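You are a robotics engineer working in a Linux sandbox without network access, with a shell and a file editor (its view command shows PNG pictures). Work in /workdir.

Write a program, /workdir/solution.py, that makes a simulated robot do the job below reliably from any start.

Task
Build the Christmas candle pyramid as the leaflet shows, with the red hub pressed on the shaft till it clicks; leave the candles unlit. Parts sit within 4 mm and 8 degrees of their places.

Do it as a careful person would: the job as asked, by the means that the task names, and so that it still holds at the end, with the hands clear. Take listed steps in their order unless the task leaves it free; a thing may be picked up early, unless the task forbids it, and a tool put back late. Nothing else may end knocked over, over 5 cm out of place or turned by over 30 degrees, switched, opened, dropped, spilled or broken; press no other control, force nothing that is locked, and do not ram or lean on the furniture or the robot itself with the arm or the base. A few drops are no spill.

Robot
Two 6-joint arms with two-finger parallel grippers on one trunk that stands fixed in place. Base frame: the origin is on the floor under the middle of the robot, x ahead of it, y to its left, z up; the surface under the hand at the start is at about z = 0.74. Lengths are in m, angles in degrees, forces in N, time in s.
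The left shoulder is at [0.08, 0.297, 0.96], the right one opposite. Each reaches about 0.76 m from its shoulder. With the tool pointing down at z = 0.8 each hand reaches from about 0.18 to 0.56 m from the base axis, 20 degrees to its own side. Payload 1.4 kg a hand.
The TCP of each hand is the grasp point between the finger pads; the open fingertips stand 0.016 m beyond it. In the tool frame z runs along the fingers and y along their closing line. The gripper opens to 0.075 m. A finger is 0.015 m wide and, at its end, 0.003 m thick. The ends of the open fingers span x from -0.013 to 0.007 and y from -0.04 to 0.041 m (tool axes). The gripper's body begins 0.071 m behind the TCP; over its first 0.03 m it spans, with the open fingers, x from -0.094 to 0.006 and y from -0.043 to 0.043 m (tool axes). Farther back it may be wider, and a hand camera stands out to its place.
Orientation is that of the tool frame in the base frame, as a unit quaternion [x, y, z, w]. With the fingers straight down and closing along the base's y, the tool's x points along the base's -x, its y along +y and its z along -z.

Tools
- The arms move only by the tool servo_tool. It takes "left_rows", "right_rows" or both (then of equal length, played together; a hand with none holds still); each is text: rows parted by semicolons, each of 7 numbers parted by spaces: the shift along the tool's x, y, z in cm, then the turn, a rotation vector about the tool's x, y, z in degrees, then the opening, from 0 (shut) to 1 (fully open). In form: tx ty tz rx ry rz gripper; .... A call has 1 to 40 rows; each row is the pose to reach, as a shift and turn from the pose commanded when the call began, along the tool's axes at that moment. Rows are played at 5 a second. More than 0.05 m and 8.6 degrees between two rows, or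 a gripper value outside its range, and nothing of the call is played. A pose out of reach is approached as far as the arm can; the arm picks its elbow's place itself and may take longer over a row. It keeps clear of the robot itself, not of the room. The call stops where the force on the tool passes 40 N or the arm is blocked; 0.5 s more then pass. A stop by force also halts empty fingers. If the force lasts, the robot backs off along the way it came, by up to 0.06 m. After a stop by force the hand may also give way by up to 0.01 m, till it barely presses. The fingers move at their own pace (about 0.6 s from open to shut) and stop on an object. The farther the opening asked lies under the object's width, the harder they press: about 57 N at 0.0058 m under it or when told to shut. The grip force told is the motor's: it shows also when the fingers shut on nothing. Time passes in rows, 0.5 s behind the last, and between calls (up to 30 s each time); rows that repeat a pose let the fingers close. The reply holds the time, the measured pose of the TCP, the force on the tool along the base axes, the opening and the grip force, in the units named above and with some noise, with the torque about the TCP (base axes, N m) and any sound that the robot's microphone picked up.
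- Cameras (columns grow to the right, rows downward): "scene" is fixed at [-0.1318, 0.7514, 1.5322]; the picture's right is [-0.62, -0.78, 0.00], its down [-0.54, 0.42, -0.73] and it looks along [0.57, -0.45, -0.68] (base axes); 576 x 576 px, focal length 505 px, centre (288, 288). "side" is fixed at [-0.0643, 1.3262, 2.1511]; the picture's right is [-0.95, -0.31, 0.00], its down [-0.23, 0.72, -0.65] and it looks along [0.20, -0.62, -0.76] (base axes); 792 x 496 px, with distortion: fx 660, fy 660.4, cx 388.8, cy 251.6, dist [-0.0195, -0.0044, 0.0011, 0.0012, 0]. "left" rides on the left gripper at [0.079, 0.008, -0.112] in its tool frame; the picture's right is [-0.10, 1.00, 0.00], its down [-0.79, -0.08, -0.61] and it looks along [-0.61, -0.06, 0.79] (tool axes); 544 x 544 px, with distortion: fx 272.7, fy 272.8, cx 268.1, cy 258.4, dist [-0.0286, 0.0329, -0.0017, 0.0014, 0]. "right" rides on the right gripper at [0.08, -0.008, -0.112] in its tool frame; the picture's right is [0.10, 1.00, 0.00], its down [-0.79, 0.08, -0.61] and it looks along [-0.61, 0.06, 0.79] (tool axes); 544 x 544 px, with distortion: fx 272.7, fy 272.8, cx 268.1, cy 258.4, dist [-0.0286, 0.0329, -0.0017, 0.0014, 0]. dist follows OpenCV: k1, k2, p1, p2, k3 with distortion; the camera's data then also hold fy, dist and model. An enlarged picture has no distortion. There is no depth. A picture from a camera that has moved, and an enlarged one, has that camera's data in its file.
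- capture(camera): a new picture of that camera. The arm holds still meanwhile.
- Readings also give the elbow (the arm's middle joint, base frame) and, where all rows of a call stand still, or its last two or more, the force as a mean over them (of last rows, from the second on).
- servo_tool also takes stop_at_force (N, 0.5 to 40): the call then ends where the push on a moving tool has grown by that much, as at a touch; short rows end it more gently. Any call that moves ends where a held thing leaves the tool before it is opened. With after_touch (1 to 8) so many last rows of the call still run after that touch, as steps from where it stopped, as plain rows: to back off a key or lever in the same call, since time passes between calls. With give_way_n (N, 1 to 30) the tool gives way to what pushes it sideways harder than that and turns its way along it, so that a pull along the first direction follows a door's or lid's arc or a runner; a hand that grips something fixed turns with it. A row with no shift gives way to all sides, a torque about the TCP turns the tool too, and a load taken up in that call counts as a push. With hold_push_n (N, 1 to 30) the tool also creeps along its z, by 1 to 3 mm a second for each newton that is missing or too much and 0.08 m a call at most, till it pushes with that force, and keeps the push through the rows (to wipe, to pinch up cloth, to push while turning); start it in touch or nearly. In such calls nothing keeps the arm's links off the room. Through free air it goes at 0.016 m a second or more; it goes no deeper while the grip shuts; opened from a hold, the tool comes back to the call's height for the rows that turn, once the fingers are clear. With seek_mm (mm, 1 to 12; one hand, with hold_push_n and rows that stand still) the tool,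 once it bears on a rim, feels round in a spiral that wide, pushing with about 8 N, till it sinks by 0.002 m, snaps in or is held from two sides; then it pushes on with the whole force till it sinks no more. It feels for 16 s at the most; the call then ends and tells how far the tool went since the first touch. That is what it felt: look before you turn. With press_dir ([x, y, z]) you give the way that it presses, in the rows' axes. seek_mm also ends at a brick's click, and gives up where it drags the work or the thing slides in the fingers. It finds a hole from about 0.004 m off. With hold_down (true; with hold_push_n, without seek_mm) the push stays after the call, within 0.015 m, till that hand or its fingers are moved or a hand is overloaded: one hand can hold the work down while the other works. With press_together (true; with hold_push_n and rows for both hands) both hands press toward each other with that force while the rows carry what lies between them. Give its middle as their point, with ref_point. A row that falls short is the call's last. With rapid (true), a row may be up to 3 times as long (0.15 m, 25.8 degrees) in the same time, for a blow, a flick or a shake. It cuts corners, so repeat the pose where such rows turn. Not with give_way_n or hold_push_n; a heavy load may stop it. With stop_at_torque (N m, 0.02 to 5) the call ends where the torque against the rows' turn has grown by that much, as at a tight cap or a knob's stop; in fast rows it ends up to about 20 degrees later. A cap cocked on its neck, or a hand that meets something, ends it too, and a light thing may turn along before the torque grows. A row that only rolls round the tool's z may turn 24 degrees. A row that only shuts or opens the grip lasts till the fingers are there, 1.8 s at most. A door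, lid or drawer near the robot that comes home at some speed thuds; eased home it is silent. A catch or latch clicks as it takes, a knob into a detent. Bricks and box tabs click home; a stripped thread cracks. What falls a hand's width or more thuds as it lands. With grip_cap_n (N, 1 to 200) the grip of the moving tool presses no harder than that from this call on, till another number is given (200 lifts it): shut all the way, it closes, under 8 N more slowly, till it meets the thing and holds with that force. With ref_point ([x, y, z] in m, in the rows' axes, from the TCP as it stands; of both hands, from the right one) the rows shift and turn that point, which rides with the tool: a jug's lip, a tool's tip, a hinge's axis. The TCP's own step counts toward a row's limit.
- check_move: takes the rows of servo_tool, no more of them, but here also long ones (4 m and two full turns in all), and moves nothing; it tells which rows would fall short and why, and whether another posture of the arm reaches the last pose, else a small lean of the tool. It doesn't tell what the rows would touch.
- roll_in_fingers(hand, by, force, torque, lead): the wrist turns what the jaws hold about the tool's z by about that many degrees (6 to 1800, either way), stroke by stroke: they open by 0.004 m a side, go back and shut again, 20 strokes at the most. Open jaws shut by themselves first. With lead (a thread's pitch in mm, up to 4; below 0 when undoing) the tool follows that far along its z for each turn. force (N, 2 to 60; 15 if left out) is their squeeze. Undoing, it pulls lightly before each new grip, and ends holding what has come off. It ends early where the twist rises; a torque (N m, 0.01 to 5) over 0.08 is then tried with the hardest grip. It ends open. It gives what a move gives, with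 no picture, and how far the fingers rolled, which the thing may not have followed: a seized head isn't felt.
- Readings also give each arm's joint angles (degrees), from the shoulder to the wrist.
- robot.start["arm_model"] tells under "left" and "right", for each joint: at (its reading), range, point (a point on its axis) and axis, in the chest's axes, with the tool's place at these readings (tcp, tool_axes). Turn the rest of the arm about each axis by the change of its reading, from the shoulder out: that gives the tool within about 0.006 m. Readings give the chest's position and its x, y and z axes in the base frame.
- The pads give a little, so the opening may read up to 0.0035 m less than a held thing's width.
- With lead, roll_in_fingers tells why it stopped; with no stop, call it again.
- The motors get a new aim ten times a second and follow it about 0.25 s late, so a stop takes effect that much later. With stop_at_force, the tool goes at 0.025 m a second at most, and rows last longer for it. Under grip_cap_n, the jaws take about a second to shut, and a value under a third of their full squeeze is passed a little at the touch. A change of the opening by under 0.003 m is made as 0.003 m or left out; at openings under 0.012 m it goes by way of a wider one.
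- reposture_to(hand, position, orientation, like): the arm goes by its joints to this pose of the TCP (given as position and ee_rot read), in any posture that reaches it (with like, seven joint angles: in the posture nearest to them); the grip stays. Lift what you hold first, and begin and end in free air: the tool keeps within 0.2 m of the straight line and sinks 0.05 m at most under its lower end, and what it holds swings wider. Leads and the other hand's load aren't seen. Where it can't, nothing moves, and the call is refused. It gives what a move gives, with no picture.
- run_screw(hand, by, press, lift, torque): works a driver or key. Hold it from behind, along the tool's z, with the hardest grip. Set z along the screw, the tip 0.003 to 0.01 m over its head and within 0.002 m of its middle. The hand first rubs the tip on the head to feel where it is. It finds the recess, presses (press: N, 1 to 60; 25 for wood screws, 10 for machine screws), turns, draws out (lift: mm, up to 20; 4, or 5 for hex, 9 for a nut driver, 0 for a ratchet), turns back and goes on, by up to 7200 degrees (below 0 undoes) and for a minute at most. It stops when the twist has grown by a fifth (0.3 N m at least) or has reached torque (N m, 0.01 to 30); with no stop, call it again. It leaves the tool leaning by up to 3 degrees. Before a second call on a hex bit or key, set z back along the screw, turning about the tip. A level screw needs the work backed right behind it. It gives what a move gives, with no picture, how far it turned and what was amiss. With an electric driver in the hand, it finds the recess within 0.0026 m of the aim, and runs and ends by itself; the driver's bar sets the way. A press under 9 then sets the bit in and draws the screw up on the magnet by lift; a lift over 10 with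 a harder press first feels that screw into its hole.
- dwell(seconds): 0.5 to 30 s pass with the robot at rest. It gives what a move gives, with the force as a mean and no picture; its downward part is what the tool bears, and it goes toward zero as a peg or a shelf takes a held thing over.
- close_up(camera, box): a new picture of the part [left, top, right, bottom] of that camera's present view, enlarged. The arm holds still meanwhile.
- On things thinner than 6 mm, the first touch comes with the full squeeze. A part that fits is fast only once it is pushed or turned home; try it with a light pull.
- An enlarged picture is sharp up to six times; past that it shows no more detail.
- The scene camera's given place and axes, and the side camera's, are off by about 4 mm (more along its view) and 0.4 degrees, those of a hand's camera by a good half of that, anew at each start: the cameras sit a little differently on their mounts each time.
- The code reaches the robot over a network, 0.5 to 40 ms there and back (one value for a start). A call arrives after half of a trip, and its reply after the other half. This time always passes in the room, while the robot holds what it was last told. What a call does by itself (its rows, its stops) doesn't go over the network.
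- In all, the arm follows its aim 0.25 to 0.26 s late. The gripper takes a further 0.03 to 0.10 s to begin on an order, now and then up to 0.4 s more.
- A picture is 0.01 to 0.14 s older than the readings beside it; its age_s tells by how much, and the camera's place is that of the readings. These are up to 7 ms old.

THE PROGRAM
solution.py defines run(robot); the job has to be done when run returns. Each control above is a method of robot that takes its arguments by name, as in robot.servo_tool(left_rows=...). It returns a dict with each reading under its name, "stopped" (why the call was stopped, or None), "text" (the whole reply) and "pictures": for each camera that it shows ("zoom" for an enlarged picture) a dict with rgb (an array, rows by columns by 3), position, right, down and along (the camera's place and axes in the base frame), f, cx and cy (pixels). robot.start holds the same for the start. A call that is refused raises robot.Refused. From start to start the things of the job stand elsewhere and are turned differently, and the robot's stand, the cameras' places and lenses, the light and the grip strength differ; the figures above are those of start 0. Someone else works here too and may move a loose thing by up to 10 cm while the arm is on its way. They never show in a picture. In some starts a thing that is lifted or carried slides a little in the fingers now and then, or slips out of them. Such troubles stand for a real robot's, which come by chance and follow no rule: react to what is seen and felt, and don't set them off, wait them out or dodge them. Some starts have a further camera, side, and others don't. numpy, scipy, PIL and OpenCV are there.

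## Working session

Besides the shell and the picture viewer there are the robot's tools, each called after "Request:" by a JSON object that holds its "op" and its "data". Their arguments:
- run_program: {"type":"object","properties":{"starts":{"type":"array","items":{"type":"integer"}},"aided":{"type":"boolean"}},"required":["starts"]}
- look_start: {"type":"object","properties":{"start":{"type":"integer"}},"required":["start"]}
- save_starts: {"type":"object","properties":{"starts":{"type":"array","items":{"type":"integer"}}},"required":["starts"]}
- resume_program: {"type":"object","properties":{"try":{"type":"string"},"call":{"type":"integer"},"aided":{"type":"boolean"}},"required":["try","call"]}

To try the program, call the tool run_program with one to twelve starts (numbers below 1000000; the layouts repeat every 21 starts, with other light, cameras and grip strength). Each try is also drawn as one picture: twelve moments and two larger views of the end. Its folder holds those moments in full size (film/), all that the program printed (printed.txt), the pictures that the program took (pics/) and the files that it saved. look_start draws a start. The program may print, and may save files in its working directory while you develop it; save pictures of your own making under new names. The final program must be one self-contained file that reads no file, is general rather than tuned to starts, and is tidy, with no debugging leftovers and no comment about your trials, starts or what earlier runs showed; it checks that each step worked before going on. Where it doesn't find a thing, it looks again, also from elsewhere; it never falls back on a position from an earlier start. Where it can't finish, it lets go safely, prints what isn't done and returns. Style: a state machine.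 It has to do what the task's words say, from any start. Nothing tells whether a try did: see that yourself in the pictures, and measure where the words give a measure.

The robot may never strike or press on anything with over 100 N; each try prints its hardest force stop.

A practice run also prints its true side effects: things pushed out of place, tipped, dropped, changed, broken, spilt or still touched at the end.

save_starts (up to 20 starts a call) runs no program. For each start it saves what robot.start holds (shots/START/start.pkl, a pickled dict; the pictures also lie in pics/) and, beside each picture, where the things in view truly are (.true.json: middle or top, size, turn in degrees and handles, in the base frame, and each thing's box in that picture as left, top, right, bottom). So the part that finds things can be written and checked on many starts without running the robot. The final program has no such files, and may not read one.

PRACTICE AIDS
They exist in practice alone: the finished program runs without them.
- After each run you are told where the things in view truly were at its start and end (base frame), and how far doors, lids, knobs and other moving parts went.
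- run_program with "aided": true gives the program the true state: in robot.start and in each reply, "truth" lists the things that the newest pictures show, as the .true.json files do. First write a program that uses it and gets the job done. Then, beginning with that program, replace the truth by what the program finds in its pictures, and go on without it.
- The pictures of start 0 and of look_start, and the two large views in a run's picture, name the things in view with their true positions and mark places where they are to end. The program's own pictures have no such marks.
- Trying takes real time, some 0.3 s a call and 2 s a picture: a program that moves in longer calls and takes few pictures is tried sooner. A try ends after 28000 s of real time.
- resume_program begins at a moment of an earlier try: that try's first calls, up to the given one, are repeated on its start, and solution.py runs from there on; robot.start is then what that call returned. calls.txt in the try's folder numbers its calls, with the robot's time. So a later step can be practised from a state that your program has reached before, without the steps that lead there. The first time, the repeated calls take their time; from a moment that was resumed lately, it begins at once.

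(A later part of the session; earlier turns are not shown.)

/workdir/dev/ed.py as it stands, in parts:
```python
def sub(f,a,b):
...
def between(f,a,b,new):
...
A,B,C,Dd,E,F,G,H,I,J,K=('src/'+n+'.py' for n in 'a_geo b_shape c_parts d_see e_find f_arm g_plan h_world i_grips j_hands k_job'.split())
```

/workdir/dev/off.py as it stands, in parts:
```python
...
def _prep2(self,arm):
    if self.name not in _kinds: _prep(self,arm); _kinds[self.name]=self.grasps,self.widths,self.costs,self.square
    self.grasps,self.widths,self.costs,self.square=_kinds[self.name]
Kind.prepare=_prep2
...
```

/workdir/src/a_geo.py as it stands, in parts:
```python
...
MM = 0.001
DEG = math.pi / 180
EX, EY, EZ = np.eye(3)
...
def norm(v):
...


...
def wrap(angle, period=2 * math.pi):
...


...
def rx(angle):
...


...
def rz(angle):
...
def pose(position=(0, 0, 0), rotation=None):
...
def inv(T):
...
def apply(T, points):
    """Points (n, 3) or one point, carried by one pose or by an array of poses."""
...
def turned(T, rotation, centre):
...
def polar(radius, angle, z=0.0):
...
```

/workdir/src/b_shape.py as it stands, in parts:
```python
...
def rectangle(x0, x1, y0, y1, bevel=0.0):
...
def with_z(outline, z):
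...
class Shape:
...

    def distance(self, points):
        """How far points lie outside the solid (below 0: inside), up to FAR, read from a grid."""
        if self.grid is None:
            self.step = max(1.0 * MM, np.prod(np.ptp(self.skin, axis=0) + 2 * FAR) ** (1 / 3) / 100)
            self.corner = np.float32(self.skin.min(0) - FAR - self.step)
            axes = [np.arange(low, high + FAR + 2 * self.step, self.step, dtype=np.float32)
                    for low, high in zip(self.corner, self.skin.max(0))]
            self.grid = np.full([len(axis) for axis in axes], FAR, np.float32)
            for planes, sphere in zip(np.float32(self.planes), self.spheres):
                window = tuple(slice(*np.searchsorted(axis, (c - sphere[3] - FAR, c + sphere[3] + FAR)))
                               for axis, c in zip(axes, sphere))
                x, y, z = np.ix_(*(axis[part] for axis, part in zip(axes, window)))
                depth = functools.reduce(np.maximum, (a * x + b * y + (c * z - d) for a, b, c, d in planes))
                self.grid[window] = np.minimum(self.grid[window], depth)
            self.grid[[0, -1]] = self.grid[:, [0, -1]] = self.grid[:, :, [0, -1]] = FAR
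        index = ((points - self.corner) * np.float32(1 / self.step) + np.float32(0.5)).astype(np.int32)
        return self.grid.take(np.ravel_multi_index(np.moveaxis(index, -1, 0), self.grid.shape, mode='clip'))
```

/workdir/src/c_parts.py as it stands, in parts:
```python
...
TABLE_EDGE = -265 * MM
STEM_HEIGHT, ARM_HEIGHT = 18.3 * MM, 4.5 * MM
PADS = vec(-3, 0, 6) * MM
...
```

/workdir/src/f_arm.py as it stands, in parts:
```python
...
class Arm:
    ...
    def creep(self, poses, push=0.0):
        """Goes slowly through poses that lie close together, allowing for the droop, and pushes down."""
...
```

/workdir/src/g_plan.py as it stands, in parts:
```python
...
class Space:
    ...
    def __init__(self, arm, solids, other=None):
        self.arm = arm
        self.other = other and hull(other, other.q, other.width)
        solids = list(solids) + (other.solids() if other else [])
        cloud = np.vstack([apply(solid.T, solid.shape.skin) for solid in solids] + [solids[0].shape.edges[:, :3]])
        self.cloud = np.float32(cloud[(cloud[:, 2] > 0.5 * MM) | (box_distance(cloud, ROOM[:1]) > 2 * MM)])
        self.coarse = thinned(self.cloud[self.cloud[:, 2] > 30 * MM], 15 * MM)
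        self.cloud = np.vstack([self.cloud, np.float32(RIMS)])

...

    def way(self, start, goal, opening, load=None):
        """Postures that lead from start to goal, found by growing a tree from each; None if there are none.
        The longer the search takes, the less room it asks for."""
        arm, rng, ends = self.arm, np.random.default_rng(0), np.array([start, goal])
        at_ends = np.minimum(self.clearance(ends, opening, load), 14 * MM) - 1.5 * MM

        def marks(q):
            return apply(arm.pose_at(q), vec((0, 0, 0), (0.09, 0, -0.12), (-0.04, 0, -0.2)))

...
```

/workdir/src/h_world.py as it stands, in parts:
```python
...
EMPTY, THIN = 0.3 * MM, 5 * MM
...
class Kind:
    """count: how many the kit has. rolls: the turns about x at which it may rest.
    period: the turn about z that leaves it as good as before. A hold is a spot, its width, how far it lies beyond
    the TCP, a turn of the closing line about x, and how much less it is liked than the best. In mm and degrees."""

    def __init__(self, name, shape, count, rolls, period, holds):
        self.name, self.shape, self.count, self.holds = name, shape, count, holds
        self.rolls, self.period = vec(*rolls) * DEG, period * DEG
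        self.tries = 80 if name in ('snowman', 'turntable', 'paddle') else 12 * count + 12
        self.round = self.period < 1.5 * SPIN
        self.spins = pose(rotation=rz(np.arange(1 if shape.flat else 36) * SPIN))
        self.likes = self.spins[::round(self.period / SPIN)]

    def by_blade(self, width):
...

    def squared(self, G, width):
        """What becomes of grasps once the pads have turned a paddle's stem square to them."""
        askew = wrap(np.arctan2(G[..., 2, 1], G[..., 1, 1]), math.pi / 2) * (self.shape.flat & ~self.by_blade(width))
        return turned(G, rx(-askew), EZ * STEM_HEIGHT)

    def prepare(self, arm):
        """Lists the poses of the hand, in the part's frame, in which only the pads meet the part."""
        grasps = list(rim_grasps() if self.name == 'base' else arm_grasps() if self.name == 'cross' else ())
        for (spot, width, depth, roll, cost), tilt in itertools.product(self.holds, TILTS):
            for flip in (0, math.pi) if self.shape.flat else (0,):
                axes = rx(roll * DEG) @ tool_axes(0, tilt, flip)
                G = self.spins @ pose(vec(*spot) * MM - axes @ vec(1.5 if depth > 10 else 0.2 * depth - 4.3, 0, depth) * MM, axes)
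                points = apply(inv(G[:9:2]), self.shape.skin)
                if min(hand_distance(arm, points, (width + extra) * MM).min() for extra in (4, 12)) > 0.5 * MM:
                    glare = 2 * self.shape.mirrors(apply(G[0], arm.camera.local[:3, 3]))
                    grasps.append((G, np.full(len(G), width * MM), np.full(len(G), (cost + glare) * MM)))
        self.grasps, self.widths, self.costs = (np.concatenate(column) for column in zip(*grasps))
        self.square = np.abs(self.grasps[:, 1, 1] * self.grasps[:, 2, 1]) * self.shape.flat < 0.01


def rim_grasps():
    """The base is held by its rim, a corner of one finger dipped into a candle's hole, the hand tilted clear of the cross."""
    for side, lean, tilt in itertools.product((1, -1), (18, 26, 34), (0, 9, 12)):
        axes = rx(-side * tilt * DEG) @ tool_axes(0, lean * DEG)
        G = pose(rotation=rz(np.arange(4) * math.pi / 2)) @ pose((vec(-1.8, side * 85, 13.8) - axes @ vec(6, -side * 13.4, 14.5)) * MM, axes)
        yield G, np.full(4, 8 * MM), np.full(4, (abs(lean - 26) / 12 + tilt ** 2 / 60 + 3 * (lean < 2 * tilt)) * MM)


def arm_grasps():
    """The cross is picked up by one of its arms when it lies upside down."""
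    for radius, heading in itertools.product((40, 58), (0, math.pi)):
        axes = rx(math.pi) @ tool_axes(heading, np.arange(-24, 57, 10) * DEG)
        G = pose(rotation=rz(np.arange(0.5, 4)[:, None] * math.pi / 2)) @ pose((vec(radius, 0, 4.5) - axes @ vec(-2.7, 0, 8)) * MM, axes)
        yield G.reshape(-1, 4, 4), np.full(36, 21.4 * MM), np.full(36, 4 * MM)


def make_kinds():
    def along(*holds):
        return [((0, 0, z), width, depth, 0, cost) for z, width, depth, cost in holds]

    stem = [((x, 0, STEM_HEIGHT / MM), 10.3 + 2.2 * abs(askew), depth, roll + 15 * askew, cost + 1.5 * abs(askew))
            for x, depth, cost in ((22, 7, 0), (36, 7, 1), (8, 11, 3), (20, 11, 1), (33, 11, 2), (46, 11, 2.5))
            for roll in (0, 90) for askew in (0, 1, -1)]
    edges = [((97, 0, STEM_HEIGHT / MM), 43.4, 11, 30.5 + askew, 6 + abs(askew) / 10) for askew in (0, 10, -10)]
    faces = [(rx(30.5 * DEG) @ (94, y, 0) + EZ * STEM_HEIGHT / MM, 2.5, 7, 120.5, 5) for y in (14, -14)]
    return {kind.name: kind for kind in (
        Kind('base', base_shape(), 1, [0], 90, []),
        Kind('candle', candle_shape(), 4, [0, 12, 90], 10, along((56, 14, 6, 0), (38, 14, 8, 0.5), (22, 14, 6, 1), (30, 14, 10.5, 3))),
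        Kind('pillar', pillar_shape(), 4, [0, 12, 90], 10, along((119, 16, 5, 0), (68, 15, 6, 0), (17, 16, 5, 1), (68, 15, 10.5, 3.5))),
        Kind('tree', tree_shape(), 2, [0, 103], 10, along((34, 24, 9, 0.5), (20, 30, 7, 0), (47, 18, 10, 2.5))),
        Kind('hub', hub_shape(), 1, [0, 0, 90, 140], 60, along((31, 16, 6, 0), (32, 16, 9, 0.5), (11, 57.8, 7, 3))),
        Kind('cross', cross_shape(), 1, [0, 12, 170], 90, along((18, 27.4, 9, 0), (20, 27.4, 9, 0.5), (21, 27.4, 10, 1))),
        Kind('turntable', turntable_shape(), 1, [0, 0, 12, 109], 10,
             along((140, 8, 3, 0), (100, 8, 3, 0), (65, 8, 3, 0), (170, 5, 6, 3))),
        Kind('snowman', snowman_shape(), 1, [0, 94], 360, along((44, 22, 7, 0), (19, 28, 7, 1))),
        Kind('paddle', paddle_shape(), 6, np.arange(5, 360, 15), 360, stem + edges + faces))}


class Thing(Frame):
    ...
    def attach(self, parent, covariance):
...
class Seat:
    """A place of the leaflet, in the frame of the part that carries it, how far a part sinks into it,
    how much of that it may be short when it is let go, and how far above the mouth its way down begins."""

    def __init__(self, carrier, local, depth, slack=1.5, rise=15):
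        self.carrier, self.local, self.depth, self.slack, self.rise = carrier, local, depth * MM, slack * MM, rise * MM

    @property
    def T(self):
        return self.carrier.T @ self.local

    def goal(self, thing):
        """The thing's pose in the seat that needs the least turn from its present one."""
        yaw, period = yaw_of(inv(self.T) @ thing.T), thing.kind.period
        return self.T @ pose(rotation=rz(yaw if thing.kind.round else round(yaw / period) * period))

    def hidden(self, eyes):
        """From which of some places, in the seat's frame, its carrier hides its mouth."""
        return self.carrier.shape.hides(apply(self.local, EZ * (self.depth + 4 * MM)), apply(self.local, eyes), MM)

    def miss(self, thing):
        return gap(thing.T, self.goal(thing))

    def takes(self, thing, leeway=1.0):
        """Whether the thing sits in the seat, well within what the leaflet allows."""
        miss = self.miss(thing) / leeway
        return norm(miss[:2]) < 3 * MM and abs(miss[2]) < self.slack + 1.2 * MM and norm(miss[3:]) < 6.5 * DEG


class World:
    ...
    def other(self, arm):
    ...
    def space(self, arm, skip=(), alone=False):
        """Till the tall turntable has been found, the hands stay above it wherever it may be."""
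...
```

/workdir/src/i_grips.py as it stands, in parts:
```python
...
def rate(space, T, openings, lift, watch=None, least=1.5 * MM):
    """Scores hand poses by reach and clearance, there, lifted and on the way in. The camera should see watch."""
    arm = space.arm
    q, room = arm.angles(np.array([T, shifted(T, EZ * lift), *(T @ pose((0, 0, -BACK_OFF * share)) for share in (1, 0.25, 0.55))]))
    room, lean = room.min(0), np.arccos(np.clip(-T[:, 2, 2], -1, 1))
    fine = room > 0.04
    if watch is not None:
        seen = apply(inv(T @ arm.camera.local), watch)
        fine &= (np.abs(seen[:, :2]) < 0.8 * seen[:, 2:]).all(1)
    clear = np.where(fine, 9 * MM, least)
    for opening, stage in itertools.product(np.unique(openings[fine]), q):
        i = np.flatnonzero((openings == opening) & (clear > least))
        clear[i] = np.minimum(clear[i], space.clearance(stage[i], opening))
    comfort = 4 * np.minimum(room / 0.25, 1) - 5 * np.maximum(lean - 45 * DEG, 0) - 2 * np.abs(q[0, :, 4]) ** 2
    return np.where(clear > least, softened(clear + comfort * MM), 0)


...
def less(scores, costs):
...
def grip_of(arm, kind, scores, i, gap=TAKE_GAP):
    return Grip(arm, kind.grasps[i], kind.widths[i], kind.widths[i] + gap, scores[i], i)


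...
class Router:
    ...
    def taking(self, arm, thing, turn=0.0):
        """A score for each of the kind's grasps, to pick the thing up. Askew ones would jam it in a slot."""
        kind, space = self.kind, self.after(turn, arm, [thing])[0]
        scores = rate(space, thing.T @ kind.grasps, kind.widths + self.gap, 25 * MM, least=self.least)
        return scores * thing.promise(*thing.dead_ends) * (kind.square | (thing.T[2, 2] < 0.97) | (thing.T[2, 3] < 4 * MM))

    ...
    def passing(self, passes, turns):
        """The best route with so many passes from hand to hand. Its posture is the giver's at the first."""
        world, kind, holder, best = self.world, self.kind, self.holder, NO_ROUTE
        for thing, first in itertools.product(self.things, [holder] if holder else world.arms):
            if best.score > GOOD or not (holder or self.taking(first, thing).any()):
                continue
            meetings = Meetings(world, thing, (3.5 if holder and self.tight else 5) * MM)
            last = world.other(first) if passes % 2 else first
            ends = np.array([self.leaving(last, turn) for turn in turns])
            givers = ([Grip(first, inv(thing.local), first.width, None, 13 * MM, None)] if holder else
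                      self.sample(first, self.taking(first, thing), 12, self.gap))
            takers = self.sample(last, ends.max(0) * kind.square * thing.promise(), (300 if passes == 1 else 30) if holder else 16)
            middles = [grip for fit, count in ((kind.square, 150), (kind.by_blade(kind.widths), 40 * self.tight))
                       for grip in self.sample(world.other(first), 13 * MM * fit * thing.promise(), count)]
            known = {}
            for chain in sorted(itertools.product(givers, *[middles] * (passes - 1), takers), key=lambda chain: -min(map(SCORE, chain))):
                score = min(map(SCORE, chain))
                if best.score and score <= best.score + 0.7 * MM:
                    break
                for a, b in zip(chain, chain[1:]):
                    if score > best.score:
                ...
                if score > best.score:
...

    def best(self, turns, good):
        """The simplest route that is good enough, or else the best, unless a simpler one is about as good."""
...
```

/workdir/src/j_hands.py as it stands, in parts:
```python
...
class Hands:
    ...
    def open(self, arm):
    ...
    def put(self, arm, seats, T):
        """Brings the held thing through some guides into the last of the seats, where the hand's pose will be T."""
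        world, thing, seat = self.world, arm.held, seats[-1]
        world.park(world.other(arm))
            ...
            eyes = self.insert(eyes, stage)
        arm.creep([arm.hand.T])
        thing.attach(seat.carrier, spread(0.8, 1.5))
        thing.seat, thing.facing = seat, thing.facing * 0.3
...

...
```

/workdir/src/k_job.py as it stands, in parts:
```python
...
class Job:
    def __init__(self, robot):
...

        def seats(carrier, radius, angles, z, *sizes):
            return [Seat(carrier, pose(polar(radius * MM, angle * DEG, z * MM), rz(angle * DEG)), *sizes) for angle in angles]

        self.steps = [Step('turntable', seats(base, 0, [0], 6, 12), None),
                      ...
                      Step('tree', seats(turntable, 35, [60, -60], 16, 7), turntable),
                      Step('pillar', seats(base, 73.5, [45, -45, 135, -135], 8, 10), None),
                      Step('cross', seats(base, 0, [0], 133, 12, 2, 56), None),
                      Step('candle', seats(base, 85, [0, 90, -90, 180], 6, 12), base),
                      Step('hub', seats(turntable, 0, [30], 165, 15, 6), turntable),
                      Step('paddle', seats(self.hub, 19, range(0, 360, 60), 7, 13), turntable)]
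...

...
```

```bash
cd /workdir; cat src/e_find.py; cat dev/ed.py; cat dev/hook.py
```

```text
# ---------------------------------------------------------------------------------------------
# Searching: where a picture was taken from, and where things lie, without a close guess.
# ---------------------------------------------------------------------------------------------

SPINS = wrap(np.arange(180) * 2 * DEG)


def edge_field(colour):
    """Edges as complex numbers of size up to 1, at twice the angle of their normal."""
    logs = log_colour(colour) * CONTRAST
    slope = cv2.Sobel(logs, -1, 1, 0, scale=0.25) + 1j * cv2.Sobel(logs, -1, 0, 1, scale=0.25)
    return (slope ** 2).sum(-1) / ((np.abs(slope) ** 2).sum(-1) + 0.15 ** 2)


def camera_guesses(view, frames, count=6):
    """Poses of the camera from which the flat parts of the frames would look most like the picture.
    It may be shifted by 0.2 m and turned by 8 degrees from where it is believed to be."""
    step, cells = 4 * MM, (256, 384)
    believed = view.camera.T
    eye = believed[:3, 3]
    spots, turns = [], []
    for frame in frames:
        local, tangent = frame.shape.outline(apply(inv(frame.T), eye))[:2]
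        points, tangent = apply(frame.T, local), tangent @ frame.T[:3, :3].T
        keep = (points[:, 2] < 25 * MM) & (np.abs(tangent[:, 2]) < 0.1)
        spots.append((eye + (points - eye) * (eye[2] / (eye[2] - points[:, 2:])))[keep] - eye * (1, 1, 0))
        turns.append(-(tangent[keep, 1] + 1j * tangent[keep, 0]) ** 2 * frame.shape.spacing)
    spots, turns = np.vstack(spots), np.concatenate(turns)
    waves = np.meshgrid(*(scipy.fft.fftfreq(n) for n in cells), indexing='ij')
    blur = np.exp(-2 * math.pi ** 2 * (waves[0] ** 2 + waves[1] ** 2))
    yaws, templates = np.arange(-8, 9, 2) * DEG, []
    for yaw in yaws:
        template = np.zeros(cells, complex)
        index = np.round(spots @ rz(yaw).T / step).astype(int)
        np.add.at(template, (index[:, 0] % cells[0], index[:, 1] % cells[1]), turns * np.exp(-2j * yaw))
        templates.append(np.complex64(np.conj(scipy.fft.fft2(template)) * blur))
    offsets = np.stack([*np.meshgrid(*((np.arange(n) - n // 2) * step for n in cells), indexing='ij'),
                        np.zeros(cells)], -1)
    plausible_shift = norm(offsets) < 0.2
    found = []
    for tilt in itertools.product(np.arange(-7.5, 8, 2.5) * DEG, repeat=2):
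        camera = turned(believed, rot([*tilt, 0]), eye)
        pixels, depth = view.pixels(apply(believed @ inv(camera), offsets + eye * (1, 1, 0)))
        field = edge_field(view.sample(pixels, 1)) * (view.inside(pixels, 4) & (depth > 0.03))
        spectrum = scipy.fft.fft2(np.complex64(field))
        for yaw, template in zip(yaws, templates):
            match = scipy.fft.ifft2(spectrum * template).real * plausible_shift
            best = np.unravel_index(match.argmax(), cells)
            found.append((match[best], shifted(turned(camera, rz(-yaw), eye), -offsets[best] @ rz(yaw))))
    return [camera for _, camera in sorted(found, key=lambda item: -item[0])[:count]]


class Volume:
    """Values on a grid that fills a box."""

    def __init__(self, low, high, step):
        axes = [np.arange(*span, dtype=np.float32) for span in zip(low, high, step)]
        self.low, self.step, self.size = np.float32(low), np.float32(step), [len(axis) for axis in axes]
        self.cells = np.stack(np.meshgrid(*axes, indexing='ij'), -1).reshape(-1, 3)

    def index(self, points):
        index = ((points - self.low) / self.step + 0.5).astype(np.int32)
        return np.ravel_multi_index(np.moveaxis(index, -1, 0), self.size, mode='clip')

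    def draw(self, chance, count, rng):
        chance = np.float64(chance) * (self.cells[:, 0] > TABLE_EDGE - 20 * MM) + 1e-12
        return rng.choice(len(chance), count, p=chance / chance.sum())


class Evidence:
    """How far some views agree on each stuff in each cell of a box, and on level edges of pine near its floor."""

    def __init__(self, views, low, high):
        self.box = Volume((*low, -16 * MM), (*high, 130 * MM), vec(4, 4, 4) * MM)
        self.floor = Volume((*low, -9 * MM), (*high, 48 * MM), vec(2, 2, 4) * MM)
        shares = np.zeros((len(self.box.cells), BLACK + 2), np.float32)
        edges = np.zeros((*self.floor.size, 2), np.complex64)
        for view in views:
            maps = self.maps(view)
            shares += self.lookup(view, maps, self.box.cells)[1]
            for k, level in enumerate(np.moveaxis(self.floor.cells.reshape(*self.floor.size, 3), 2, 0)):
                pixels, found = self.lookup(view, maps[..., [PINE, -1]], level)
                edges[..., k, 0] += edge_field(view.sample(pixels)) * cv2.dilate(found[..., 0], np.ones((3, 3)))
                edges[..., k, 1] += found[..., 1]
        self.shares = (shares[:, :-1] / (shares[:, -1:] + 1)).T.copy()
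        self.shares[WHITE] *= self.box.cells[:, 0] > TABLE_EDGE
        self.edges = (edges[..., 0] / (edges[..., 1] + 1)).ravel()

    @staticmethod
    def maps(view):
        """At half the picture's size: a map for each stuff, and one of where the hand isn't in the way."""
        pixels = np.stack(np.meshgrid(*(np.arange(1, n + 1, 2.0) for n in view.size)), -1)
        logs = log_colour(view.sample(pixels, 1))
        maps = [resemblance(logs, stuff, (0.2, 0.025, 0.03)) for stuff in range(BLACK + 1)]
        maps[PINE] *= np.clip((logs[..., 1] + 0.22 * (logs[..., 0] - 5)) / 0.7, 0, 1) ** 2
        coarse = pixels[2::4, 2::4]
        shown = view.shows(view.camera.T[:3, 3] + view.rays(coarse.reshape(-1, 2)) * 0.25).reshape(coarse.shape[:2])
        shown = cv2.resize(np.float32(shown), pixels.shape[1::-1])
        return np.stack(maps + [np.ones_like(shown)], -1) * shown[..., None]

    @staticmethod
    def lookup(view, maps, points):
        """The points' pixels and what the maps hold there, weighted by how near and how steep the view is."""
        pixels, depth = view.pixels(points)
        column, row = np.moveaxis((np.clip(pixels, 0, view.size - 1) / 2).astype(int), -1, 0)
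        rays = points - np.float32(view.camera.T[:3, 3])
        weight = rays[..., 2] ** 2 / (rays ** 2).sum(-1) ** 2 * (view.inside(pixels, 4) & (depth > 0.05))
        return pixels, maps[row, column] * weight[..., None]

    def explain(self, frame):
        """Strikes out what a solid accounts for."""
        near = np.flatnonzero(norm(self.box.cells - np.float32(frame.middle)) < frame.shape.radius + FAR)
        near = near[frame.shape.distance(apply(np.float32(inv(frame.T)), self.box.cells[near])) < 8 * MM]
        self.shares[np.ix_(list(set(frame.shape.stuffs) - {None}), near)] *= 0.3

    def guesses(self, shape, rolls, rng):
        """Likely poses of a shape, the best first. It stands (roll 0) or lies, rolled about its x by one of rolls.
        A turned shape is found by its colours, a flat one also by its edges."""
        points, stuff, weight = probes(shape, rng)
        flat = shape.flat

        def poses(rows):
            axes = rz(rows[:, 3]) @ ry(rows[:, 4]) @ rx(rows[:, 5])
            return pose(rows[:, :3] - axes @ shape.centre, axes)

        def rate(rows):
            T = np.float32(poses(rows))
            lowest = (T[:, 2, :3] @ shape.corners.T).min(1) + T[:, 2, 3]
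            adrift = (np.maximum(np.abs(lowest - 6 * MM) - 16 * MM, 0) + np.maximum(TABLE_EDGE - rows[:, 0], 0)
                      + np.clip(lowest - 3 * MM, 0, 9 * MM) * (rows[:, 5] == 0) / 2)
            score = self.shares[stuff, self.box.index(apply(T, points))] @ weight - adrift / (30 * MM)
            if not flat:
                return score
            along = (T[:, 1, :3] + 1j * T[:, 0, :3]) @ np.float32(rims[:, 3:6].T)
            return 0.3 * score - 2 * (self.edges[self.floor.index(apply(T, np.float32(rims[:, :3])))] * along.conj() ** 2).real.mean(1)

        count = 200000 if flat else 40000
        rows = np.zeros((count, 6))
        rows[:, 3], rows[:, 5] = rng.uniform(0, 2 * math.pi, count), rng.choice(rolls, count)
        if flat:
            rims = shape.edges[(shape.edges[:, 0] > 50 * MM) | (rng.random(len(shape.edges)) < 0.4)]
            rims = rims[rng.choice(len(rims), 60, replace=False)]
            cells, anchors = self.floor.draw(np.abs(self.edges) ** 3, count, rng), rims[rng.integers(len(rims), size=count)]
            along = (rx(rows[:, 5]) @ anchors[:, 3:6, None])[..., 0]
            rows[:, 3] = -np.angle(self.edges[cells]) / 2 - np.arctan2(along[:, 1], along[:, 0]) + math.pi * rng.integers(2, size=count)
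            rows[:, :3], rows[:, 4], anchors = self.floor.cells[cells], rng.normal(0, 0.15, count), anchors[:, :3]
        else:
            main = np.bincount(stuff).argmax()
            rows[:, :3] = self.box.cells[self.box.draw(self.shares[main] ** 4, count, rng)]
            anchors = rng.choice(points[(weight > 0) & (stuff == main)], count)
        rows[:, :3] -= (poses(rows)[:, :3, :3] @ (anchors - shape.centre)[..., None])[..., 0]
        for width in (1, 0.8, 0.6, 0.4, 0.3, 0.2, 0.15):
            score = np.concatenate([rate(some) for some in np.array_split(rows, 1 + len(rows) // 4000)])
            order = np.argsort(-score)
            bins = np.round(rows[order] / (0.04, 0.04, 1, math.pi / 2, 9, math.pi / 2)) % (99, 99, 1, 4, 1, 4) @ (1, 100, 0, 1e4, 0, 1e5)
            best = order[np.sort(np.unique(bins, return_index=True)[1])[:int(100 + 250 * width) * 2]]
            found, lying = list(zip(score[best], poses(rows[best]))), rows[best, 5:] != 0
            steps = rng.normal(0, width, (24, len(best), 6)) * (vec(3, 3, 3, 50, 70, 200) if flat else vec(6, 6, 6, 250, 150, 250)) / 1000
            steps[..., 4:] *= lying
            steps[0] = 0
            rows = (rows[best] + steps).reshape(-1, 6)
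        return found


def probes(shape, rng, count=50):
    """Points in the shape and just off its outline, the stuff there or nearby, and weights that tell the two apart."""
    points = shape.skin[rng.integers(len(shape.skin), size=1500)] + rng.normal(0, 4 * MM, (1500, 3))
    points = points[points[:, 2] < 125 * MM]
    depth = (np.einsum('cfd,pd->pcf', shape.planes[..., :3], points) - shape.planes[..., 3]).max(2)
    beside = np.mean([shape.hides(eye, 2 * points - eye, 0) for eye in SPOKES[::5]], 0) < 0.5
    inner, outer = (np.flatnonzero(where)[:count] for where in (depth.min(1) < 0, beside & (depth.min(1) > 4.5 * MM)))
    chosen = np.concatenate([inner, outer])
    weight = np.concatenate([np.full(len(inner), 1 / len(inner)), np.full(len(outer), -0.8 / len(outer))])
    return np.float32(points[chosen]), np.array(shape.stuffs)[depth.argmin(1)[chosen]], weight


def best_views(views, frame, count):
    """The sharpest views of a frame, no two from the same place."""
    points, chosen = apply(frame.T, frame.shape.corners[::3]), {}
    sharpness = [view.shows(points).mean() ** 2 * view.focal[0] / np.median(norm(points - view.camera.T[:3, 3])) for view in views]
    for k in np.argsort(sharpness)[::-1]:
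        if sharpness[k] > 0 and len(chosen) < count:
            chosen.setdefault(views[k].camera.T.tobytes(), views[k])
    return list(chosen.values())


def spin_scores(T, spots, views, solids):
    """How well some spots of colour, in the frame T, match the views at each of the SPINS about its z."""
    places, stuff = (np.array(column) for column in zip(*spots))
    points = apply(T @ pose(rotation=rz(SPINS)), places)
    score = np.zeros(len(SPINS))
    for view in views:
        shown = view.shows(points.reshape(-1, 3), solids).reshape(points.shape[:2])
        match = resemblance(log_colour(view.sample(view.pixels(points)[0])), stuff, (0.3, 0.1, 0.1))
        score += ((match - 0.3) * shown).sum(1)
    return (score + np.roll(score, 1) + np.roll(score, -1)) / 3


def respin(frame, scores):
    """Turns a frame about its z to the best of the SPINS. Returns the scores as seen from there."""
    best = np.argmax(scores - 0.02 * np.abs(SPINS))
    frame.local = frame.local @ pose(rotation=rz(SPINS[best]))
    return np.roll(scores, -best)


def overlap(a, b, depth=2.5 * MM):
    return a.shape.distance(apply(inv(a.T) @ b.T, b.shape.skin[::3])).min() < -depth or (
        a.shape is b.shape and norm(a.middle - b.middle) < 12 * MM)


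def refine(frame, views, solids, doubt, reaches, any_spin=True):
    """Fits a frame to views that were kept. Returns the share of its edges that they bear out, and their merit."""
    upright = frame.T[2, 2] > 0.9995 and not frame.shape.flat
    centre = Frame(frame.T @ pose(frame.shape.centre))
    frame.attach(centre)
    free = {centre: spread(doubt, vec(0.05, 0.05, 2) * doubt if upright else 2 * doubt)}
    if frame.shape.spots and any_spin:
        Fit(views, [frame], solids + [frame], free, reaches[:2])
        respin(frame, spin_scores(frame.T, frame.shape.spots, views, solids + [frame]))
        reaches = reaches[1:]
    share, count = Fit(views, [frame], solids + [frame], free, reaches).support()
    frame.attach(None)
    frame.seen = share, count
    return share * min(1, count / 120), (share - 0.55) * math.sqrt(count) - 0.5 * (frame.T[2, 2] < -0.6)


def twins(frame):
    """Poses with nearly the same outline: a flat part or the cross turned over, the squat hub upright at any turn,
    a lying part end for end."""
    shape, poses = frame.shape, []
    if shape.flat or shape.symmetry == 4 and (frame.T[2, 2] < 0.999 or frame.T[2, 3] > 10 * MM):
        poses = [frame.T @ turned(pose(), rx(math.pi), EZ * (STEM_HEIGHT if shape.flat else ARM_HEIGHT))]
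    elif shape.symmetry == 6:
        poses = pose(frame.middle - shape.centre if frame.T[2, 2] > 0.9 else frame.middle * (1, 1, 0), rz(np.arange(4) * 15 * DEG))
    elif abs(frame.T[2, 2]) < 0.5:
        poses = shifted(turned(frame.T, rz(math.pi), frame.middle), np.outer((-14, -7, 0, 7, 14), frame.T[:3, 2] * (1, 1, 0)) * MM)
    return [frame] + [Frame(T, None, shape) for T in poses]


def best_fit(frames, views, solids, doubt, reaches, any_spin=True):
    """Refines some frames. Returns the one of most merit and the share of its edges that the views bear out."""
    marks = [refine(frame, views, solids, doubt, reaches, any_spin) for frame in frames]
    k = np.argmax([merit for _, merit in marks])
    return frames[k], marks[k][0]


def slid_poses(thing, views, rng, count=14):
    """Poses, told by their colours, into which a thing may have slid and swung between the pads that hold it."""
    shape, size = thing.shape, rng.choice((0.15, 0.4, 1), (20000, 1))
    local = pose(rng.normal(0, 0.6 * shape.radius, (len(size), 3)) * (1, 0, 1) * size, ry(rng.normal(0, size[:, 0]))) @ thing.local
    T = np.float32(thing.parent.T @ local[shape.distance(apply(inv(local), PADS)) < 4 * MM][:4000])
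    points, stuff, weight = probes(shape, rng)
    score = np.zeros(len(T))
    for view in views if len(T) else ():
        pixels = view.pixels(apply(T, points))[0]
        score += (resemblance(log_colour(view.sample(pixels, 1)), stuff, (0.2, 0.04, 0.04)) * view.inside(pixels)) @ weight
    found, corners = [thing.T], shape.corners[::4]
    for guess in T[np.argsort(-score)[:600]]:
        if len(found) < count and norm(apply(np.array(found), corners) - apply(guess, corners)).max(1).min() > 9 * MM:
            found.append(np.float64(guess))
    return found


def detect(kind, count, views, guesses, solids):
    """Up to count frames with the kind's shape that the views bear out and that lie in none of the solids."""
    tried, found = [], []
    for score, T in guesses:
        frame = Frame(T, None, kind.shape)
        if score > 0.15 and len(tried) < kind.tries and sum(norm(frame.middle - other.middle) < 22 * MM for other in tried) < 3 and not any(
                overlap(frame, other, 6 * MM) for other in solids[1:]):
            tried.append(frame)
    marks = [refine(frame, best_views(views, frame, 3), solids, 4, (9, 6, 3)) for frame in tried]
    for (share, _), frame in sorted(zip(marks, tried), key=lambda item: -item[0][1]):
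        if share > 0.3 and len(found) < count and not any(overlap(frame, other) for other in found + solids[1:]):
            frame, share = best_fit(twins(frame), best_views(views, frame, 5), solids + found, 2, (5, 4, 3))
            frame.share = share  # dev
            if share > 0.48:
                found.append(frame)
    return found
def sub(f,a,b):
    f='/workdir/'+f; s=open(f).read(); assert s.count(a)==1,(f,a,s.count(a)); open(f,'w').write(s.replace(a,b))
def between(f,a,b,new):
    f='/workdir/'+f; s=open(f).read(); i=s.index(a); j=s.index(b,i) if b else len(s); open(f,'w').write(s[:i]+new+s[j:])
A,B,C,Dd,E,F,G,H,I,J,K=('src/'+n+'.py' for n in 'a_geo b_shape c_parts d_see e_find f_arm g_plan h_world i_grips j_hands k_job'.split())
# ---- dev hooks
import pickle as _pk
_n=[0]
def _state(w):
    ps=w.parts
    return dict(things=[(t.kind.name if t.known else '?',t.T,ps.index(t.parent) if t.parent in ps else ([a.hand for a in w.arms].index(t.parent)-2 if t.parent else None)) for t in ps],
                arms=[dict(T=a.hand.T,cam=a.camera.local,width=a.width,stand=a.stand,state=a.state,cmd=a.aim(),read=a.reading,force=a.force,gain=a.gain) for a in w.arms])
def overlay(view,frames,solids=None,scale=1,fit=None,size=None):
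    if size: scale=size/view.rgb.shape[1]
    im=cv2.resize(view.rgb,None,fx=scale,fy=scale,interpolation=cv2.INTER_CUBIC if scale>=1 else cv2.INTER_AREA)
    for o,sup in zip(fit.outlines,np.split(getattr(fit,'marks',np.zeros(0)),np.cumsum([len(o) for o in fit.outlines])[:-1])):
        if o.view is view:
            px=view.distorted(view.pixels(o.points())[0])*scale
            for p,s in zip(px,sup): cv2.circle(im,tuple(np.int32((p-.5)*16)),10,(0,255,0) if s>.25 else (255,0,255),-1,cv2.LINE_AA,4)
    return im
_match=World.match
def _match2(self,arms,views,loose,reaches):
    before=_state(self); dbt=[a.doubt() for a in arms]; h0=[a.hand.T for a in arms]; l0={t:t.local for t in loose}; cov={self.parts.index(t):t.covariance+c for t,c in loose.items()}
    f=_match(self,arms,views,loose,reaches); _n[0]+=1
    old=[fr.local for fr in f.free]
    for fr,l in zip(f.free,f.poses): fr.local=l
    u=np.r_[[MM]*3,[DEG]*3]; fm=lambda g:' '.join('%5.1f'%v for v in g/u)
    log('     look %d%s tray %.2f/%d'%(_n[0],' WIDE'*(reaches[0]==20),*f.support(self.tray)),' '.join('| %s %s m%.0f'%(a.side[0],fm(gap(h,a.hand.T)),gap(h,a.hand.T)@np.linalg.solve(d,gap(h,a.hand.T))) for a,h,d in zip(arms,h0,dbt)))
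    for t in loose: log('       %-9s %.2f/%-3d %s | sd %s'%(t.kind.name,*f.support(t),fm(gap(l0[t],t.local)),fm(np.sqrt(np.diag(f.spread(t))))))
    arms[0].robot.note('fit',id=_n[0],sides=[a.side for a in arms],pics=[(v.pic,v.side) for v in views],before=before,after=_state(self),loose=cov,reaches=reaches,doubt=dbt)
    cv2.imwrite('look%03d.jpg'%_n[0],np.hstack([overlay(v,None,fit=f) for v in views])[:,:,::-1],[1,80])
    for fr,l in zip(f.free,old): fr.local=l
    return f
World.match=_match2
_snap=Arm.snap
def _snap2(self,*a):
    v=_snap(self,*a); v.pic=self.robot.k; v.side=self.side; return v
Arm.snap=_snap2
_logf=open('dev.txt','w')
def log(*a):
    print(*a,file=_logf); _logf.flush()
np.set_printoptions(precision=2,suppress=True,linewidth=190)
_ARM='warp droop anchor state covariance command reading play mount lens grip gain due width'.split()
def checkpoint(job):
    w=job.world; ps=w.parts; S=[s for st in job.steps for s in st.seats]; fr=ps+[a.hand for a in w.arms]
    return dict(parts=[dict(local=t.local,covariance=t.covariance,known=t.known,fast=t.fast,facing=t.facing,failures=t.failures,parent=fr.index(t.parent) if t.parent else None,seat=S.index(t.seat) if t.seat else None) for t in ps],
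        arms=[dict({k:({q:v for q,v in a.lens.items() if q!='rgb'} if k=='lens' else getattr(a,k,None)) for k in _ARM},cam=a.camera.local,held=ps.index(a.held) if a.held else None) for a in w.arms],
        job={k:v for k,v in vars(job).items() if isinstance(v,(bool,int,float,np.ndarray,np.bool_,collections.Counter))},n=job.robot.n)
def restore(job,c,reply=None):
    w=job.world; ps=w.parts; S=[s for st in job.steps for s in st.seats]; fr=ps+[a.hand for a in w.arms]
    for t,d in zip(ps,c['parts']):
        vars(t).update(d); t.parent=None if d['parent'] is None else fr[d['parent']]; t.seat=None if d['seat'] is None else S[d['seat']]
    for a,d in zip(w.arms,c['arms']):
        for k in _ARM: setattr(a,k,d.get(k,getattr(a,k,None)))
        a.lens=dict(a.lens,rgb=np.zeros((544,544,3),np.uint8)); a.camera.local=d['cam']; a.stalk.local=pose(d['cam'][:3,3]); a.held=None if d['held'] is None else ps[d['held']]
        a.moved_to(a.reading)
        for finger,sign in zip(a.fingers,(1,-1)): finger.local=pose((0,sign*a.width/2,0))
    vars(job).update(c['job']); job.hub.fast=job.hub.fast or c['job'].get('clicked',False)
_choose=Job.choose
def choose(self):
    _pk.dump(checkpoint(self),open('ck%04d.pkl'%self.robot.n,'wb'))
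    st=next((s for s in self.steps if self.free_seats(s)),None)
    if st and st.name==STOP_AT: return None
    return _choose(self)
Job.choose=choose
STOP_AT=None; RESUME=None
def run(robot):
    robot=Rec(robot)
    if RESUME:
        import base64; c=_pk.loads(base64.b64decode(RESUME)); robot.start=dict(robot.start,pictures=c['pictures']); robot.n=c['n']
    job=Job(robot)
    if RESUME: restore(job,c)
    try: job.run(job.choose if RESUME else None)
    finally: _pk.dump(checkpoint(job),open('end.pkl','wb'))
    print('seated',sum(t.seat is not None for t in job.world.parts),'troubles',job.troubles,'calls',robot.n)
```

```bash
cd /workdir; python3 - <<'E'
import glob,re,numpy as np,collections
D=collections.defaultdict(list); C=collections.defaultdict(list); X=collections.defaultdict(list)
num=lambda s:[float(x) for x in re.findall(r'-?\d+\.?\d*(?:e-?\d+)?',s)]
for f in sorted(glob.glob('runs/03[5-9]*/dev.txt')+glob.glob('runs/04*/dev.txt')):
    kind=None; at=None
    for l in open(f):
        if l.startswith('   route'): kind=l.split()[1]
        if l.startswith('   at'): at=num(l)[:6]
        if l.startswith('   final'): D[kind].append(num(l)[:6]+at)
        if l.startswith('   confirm'): C[l.split()[1]].append(num(l)[:8])
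for k,v in D.items():
    v=np.array(v); q=[50,90,99,100]
    print(k,len(v),'lat',np.percentile(np.hypot(v[:,0],v[:,1]),q).round(1),'z',np.percentile(abs(v[:,2]),q).round(1),'tilt',np.percentile(np.hypot(v[:,3],v[:,4]),q).round(1),'tilt before',np.percentile(np.hypot(v[:,9],v[:,10]),q).round(1))
for k,v in C.items():
    v=np.array([x for x in v if len(x)==8]); v=v[v[:,0]>.55]
    print('confirm',k,len(v),'share',np.percentile(v[:,0],[0,1,10,50]).round(2),'lat',np.percentile(np.hypot(v[:,2],v[:,3]),[50,90,99,100]).round(1))
E
```

```text
turntable 85 lat [0.4 0.5 0.6 0.6] z [0.2 0.2 0.4 0.4] tilt [0.1 0.2 0.4 1. ] tilt before [0.2 0.5 1.  1.3]
snowman 86 lat [0.5 1.  1.7 1.8] z [0.2 0.4 0.6 0.6] tilt [0.2 0.6 1.3 1.4] tilt before [0.8 1.7 2.  2. ]
tree 170 lat [0.5 0.8 1.4 3.2] z [0.4 0.5 0.7 2.3] tilt [0.3 0.6 0.9 7.5] tilt before [1.  1.7 2.2 2.3]
pillar 340 lat [0.4 0.6 0.7 1.1] z [0.5 0.7 1.  1. ] tilt [0.1 0.3 0.4 0.6] tilt before [0.2 0.3 0.7 2. ]
cross 82 lat [0.6 1.1 1.4 1.5] z [0.1 0.3 0.5 0.9] tilt [0.1 0.2 0.2 0.2] tilt before [0.1 0.3 0.4 0.5]
candle 290 lat [0.5 0.8 1.1 2.1] z [0.5 0.7 1.1 1.2] tilt [0.3 0.6 0.9 1.8] tilt before [0.3 0.5 0.8 1. ]
hub 71 lat [0.6 1.3 1.7 1.8] z [2.  2.3 2.6 2.7] tilt [0.2 0.4 0.5 0.5] tilt before [0.4 1.  1.6 1.9]
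paddle 422 lat [0.5 0.9 1.5 1.7] z [1.  1.3 1.8 3. ] tilt [2.9 3.3 3.5 3.7] tilt before [0.7 1.4 2.3 4.2]
confirm base 241 share [0.62 0.73 0.84 0.89] lat [ 0.3  0.9  3.9 14.3]
confirm paddle 1457 share [0.56 0.66 0.78 0.88] lat [0.7 1.8 3.4 7.9]
confirm candle 972 share [0.65 0.74 0.82 0.89] lat [0.3 0.7 1.4 4.3]
confirm pillar 949 share [0.57 0.65 0.71 0.8 ] lat [0.4 0.9 1.9 4.1]
confirm cross 217 share [0.58 0.73 0.78 0.83] lat [0.6 1.1 2.  2.4]
confirm turntable 222 share [0.62 0.67 0.78 0.86] lat [0.2 0.3 0.5 0.5]
confirm tree 454 share [0.56 0.57 0.64 0.74] lat [0.2 0.5 1.  2. ]
confirm hub 243 share [0.59 0.69 0.77 0.89] lat [0.4 0.9 2.1 2.3]
confirm snowman 179 share [0.56 0.56 0.58 0.63] lat [0.3 0.7 1.1 3.4]
```

```bash
cd /workdir/dev; mkdir -p old/r047; cp ../src/*.py old/r047/; cat > /tmp/e.py <<'E'
from ed import *
# exact depth
sub(B,'''    def distance(self, points):
        """How far''','''    def depths(self, points):
        """How far a few points lie outside each of the cells."""
        return (np.einsum('cfd,...d->...cf', self.planes[..., :3], points) - self.planes[..., 3]).max(-1)

    def distance(self, points):
        """How far''')
sub(E,"depth = (np.einsum('cfd,pd->pcf', shape.planes[..., :3], points) - shape.planes[..., 3]).max(2)","depth = shape.depths(points)")
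sub(G,'''        solids = list(solids) + (other.solids() if other else [])
''','''        self.solids = [(solid.shape, inv(solid.T)) for solid in solids]
        solids = list(solids) + (other.solids() if other else [])
''')
sub(G,'''    def way(self, start''','''    def pierced(self, T, opening):
        """Whether a fingertip would be inside something. It is too thin for its clearance to tell that from a graze."""
        tip = with_z(rectangle(-6.4, 6, 0, 2.7), 14.5) * MM + EY * opening / 2
        tips = apply(T, np.vstack([tip, tip * (1, -1, 1)]))
        return min(shape.depths(apply(back, tips)).min() for shape, back in self.solids) < -1.5 * MM

    def way(self, start''')
sub(I,'''    comfort = 4 *''','''    for i in np.flatnonzero((clear > least) & (clear < MM)):
        clear[i] = least if space.pierced(T[i], openings[i]) else clear[i]
    comfort = 4 *''')
# pillars upright
sub(H,'''    how much of that it may be short when it is let go, and how far above the mouth its way down begins."""

    def __init__(self, carrier, local, depth, slack=1.5, rise=15):
        self.carrier, self.local, self.depth, self.slack, self.rise = carrier, local, depth * MM, slack * MM, rise * MM
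''','''    how much of that it may be short when it is let go, how far above the mouth its way down begins,
    and how far it may be turned there."""

    def __init__(self, carrier, local, depth, slack=1.5, rise=15, turn=6.5):
        self.carrier, self.local, self.turn = carrier, local, turn * DEG
        self.depth, self.slack, self.rise = depth * MM, slack * MM, rise * MM
''')
sub(H,"norm(miss[3:]) < 6.5 * DEG","norm(miss[3:]) < self.turn")
sub(K,'''        def seats(carrier, radius, angles, z, *sizes):
            return [Seat(carrier, pose(polar(radius * MM, angle * DEG, z * MM), rz(angle * DEG)), *sizes) for angle in angles]
''','''        def seats(carrier, radius, angles, z, depth, **more):
            return [Seat(carrier, pose(polar(radius * MM, angle * DEG, z * MM), rz(angle * DEG)), depth, **more) for angle in angles]
''')
sub(K,"-135], 8, 10), None)","-135], 8, 10, turn=2.5), None)")
sub(K,"133, 12, 2, 56)","133, 12, slack=2, rise=56)")
sub(K,"165, 15, 6)","165, 15, slack=6)")
sub(J,'''        arm.creep([arm.hand.T])
        thing.attach(seat.carrier''','''        if norm(seat.miss(thing)[3:5]) > 2.5 * DEG:
            arm.creep([seat.goal(thing) @ inv(thing.local)])
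        arm.creep([arm.hand.T])
        thing.attach(seat.carrier''')
sub(J,'''        """Brings the held thing through some guides into the last of the seats, where the hand's pose will be T."""''',
'''        """Brings the held thing through some guides into the last of the seats, where the hand's pose will be T.
        It is set straight before it is let go, as a cocked peg would spring."""''')
# askew pinches of the blade
sub(H,'''    period: the turn about z that leaves it as good as before. A hold is a spot, its width, how far it lies beyond
    the TCP, a turn of the closing line about x, and how much less it is liked than the best. In mm and degrees."""''',
'''    period: the turn about z that leaves it as good as before. A hold is a spot, its width, how far it lies beyond
    the TCP, a turn of the closing line about x, how much less it is liked than the best, and how much more room
    than its width it needs till the pads have turned it square to them. In mm and degrees."""''')
between(H,"    def squared(self, G, width):","    def prepare(",'''    def squared(self, G, width):
        """What becomes of grasps once the pads have turned a paddle's stem, or its blade, square to them."""
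        roll, thin = np.arctan2(G[..., 2, 1], G[..., 1, 1]), np.less(width, THIN)
        askew = wrap(roll, math.pi / 2) * ~self.by_blade(width) + wrap(roll - PITCH - math.pi / 2, math.pi) * thin
        return turned(G, rx(-askew * self.shape.flat), np.where(thin[..., None], apply(G, PADS), EZ * STEM_HEIGHT))

''')
sub(H,"for (spot, width, depth, roll, cost), tilt in","for (spot, width, depth, roll, cost, more), tilt in")
sub(H,"(width + extra) * MM).min()","(width + more + extra) * MM).min()")
sub(H,'''                    grasps.append((G, np.full(len(G), width * MM), np.full(len(G), (cost + glare) * MM)))
        self.grasps, self.widths, self.costs = (np.concatenate(column) for column in zip(*grasps))
''','''                    grasps.append((G, width, width + more, cost + glare))
        self.grasps = np.concatenate([G for G, *_ in grasps])
        self.widths, self.spans, self.costs = np.vstack([np.tile(sizes, (len(G), 1)) for G, *sizes in grasps]).T * MM
''')
sub(H,"yield G, np.full(4, 8 * MM), np.full(4, (abs(lean - 26) / 12 + tilt ** 2 / 60 + 3 * (lean < 2 * tilt)) * MM)","yield G, 8, 8, abs(lean - 26) / 12 + tilt ** 2 / 60 + 3 * (lean < 2 * tilt)")
sub(H,"yield G.reshape(-1, 4, 4), np.full(36, 21.4 * MM), np.full(36, 4 * MM)","yield G.reshape(-1, 4, 4), 21.4, 21.4, 4")
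sub(H,"depth, 0, cost) for z,","depth, 0, cost, 0) for z,")
sub(H,"cost + 1.5 * abs(askew))","cost + 1.5 * abs(askew), 0)")
between(H,"    edges = [((97","    return {kind.name",'''    edges = [((97, 0, STEM_HEIGHT / MM), 43.4, 11, PITCH / DEG + askew, 6 + abs(askew) / 10, 0) for askew in (0, 10, -10)]
    faces = [(rx(PITCH) @ (94, y, 0) + EZ * STEM_HEIGHT / MM, 2.5, 7 + abs(askew), PITCH / DEG + 90 + 23 * askew, 5 + 2 * abs(askew), 6 * abs(askew))
             for y in (14, -14) for askew in (0, 1, -1, 2, -2)]
''')
sub(C,"STEM_HEIGHT, ARM_HEIGHT = 18.3 * MM, 4.5 * MM","STEM_HEIGHT, ARM_HEIGHT, PITCH = 18.3 * MM, 4.5 * MM, 30.5 * DEG")
sub(C,"rx(30.5 * DEG)","rx(PITCH)")
sub(I,"kind.widths[i], kind.widths[i] + gap, scores[i], i)","kind.widths[i], kind.spans[i] + gap, scores[i], i)")
sub(I,"thing.T @ kind.grasps, kind.widths + self.gap","thing.T @ kind.grasps, kind.spans + self.gap")
sub(I,"(kind.by_blade(kind.widths), 40 * self.tight))","(kind.by_blade(kind.widths) & (kind.spans == kind.widths), 40 * self.tight))")
sub('dev/off.py',"_kinds[self.name]=self.grasps,self.widths,self.costs,self.square","_kinds[self.name]=self.grasps,self.widths,self.spans,self.costs,self.square")
sub('dev/off.py',"self.grasps,self.widths,self.costs,self.square=_kinds","self.grasps,self.widths,self.spans,self.costs,self.square=_kinds")
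E
PYTHONPATH=$PYTHONPATH:/workdir/dev python3 /tmp/e.py; sed -n 1,178p ../src/a_geo.py | grep -n -A12 "def turned\|def wrap\|def apply"
```

```text
37:def wrap(angle, period=2 * math.pi):
38-    return (angle + period / 2) % period - period / 2
39-
40-
41-def rot(rotvec):
42-    return cv2.Rodrigues(np.asarray(rotvec, float))[0]
43-
44-
45-def rotvec(matrix):
46-    return Rotation.from_matrix(matrix).as_rotvec()
47-
48-
49-def rot_about(axis, angle):
--
88:def apply(T, points):
89-    """Points (n, 3) or one point, carried by one pose or by an array of poses."""
90-    points = np.asarray(points, float)
91-    if points.ndim == 1:
92-        return T[..., :3, :3] @ points + T[..., :3, 3]
93-    return points @ np.swapaxes(T[..., :3, :3], -1, -2) + T[..., None, :3, 3]
94-
95-
96-def shifted(T, shift):
97-    return pose(shift) @ T
98-
99-
100:def turned(T, rotation, centre):
101-    return pose(centre - rotation @ centre, rotation) @ T
102-
103-
104-def nudged(T, step):
105-    """The pose shifted by step[:3] and turned about its own origin by step[3:], in the outer axes."""
106-    return pose(T[:3, 3] + step[:3], rot(step[3:]) @ T[:3, :3])
107-
108-
109-def gap(A, B):
110-    """The step that takes pose A to pose B."""
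111-    return np.concatenate([B[:3, 3] - A[:3, 3], rotvec(B[:3, :3] @ A[:3, :3].T)])
112-
```

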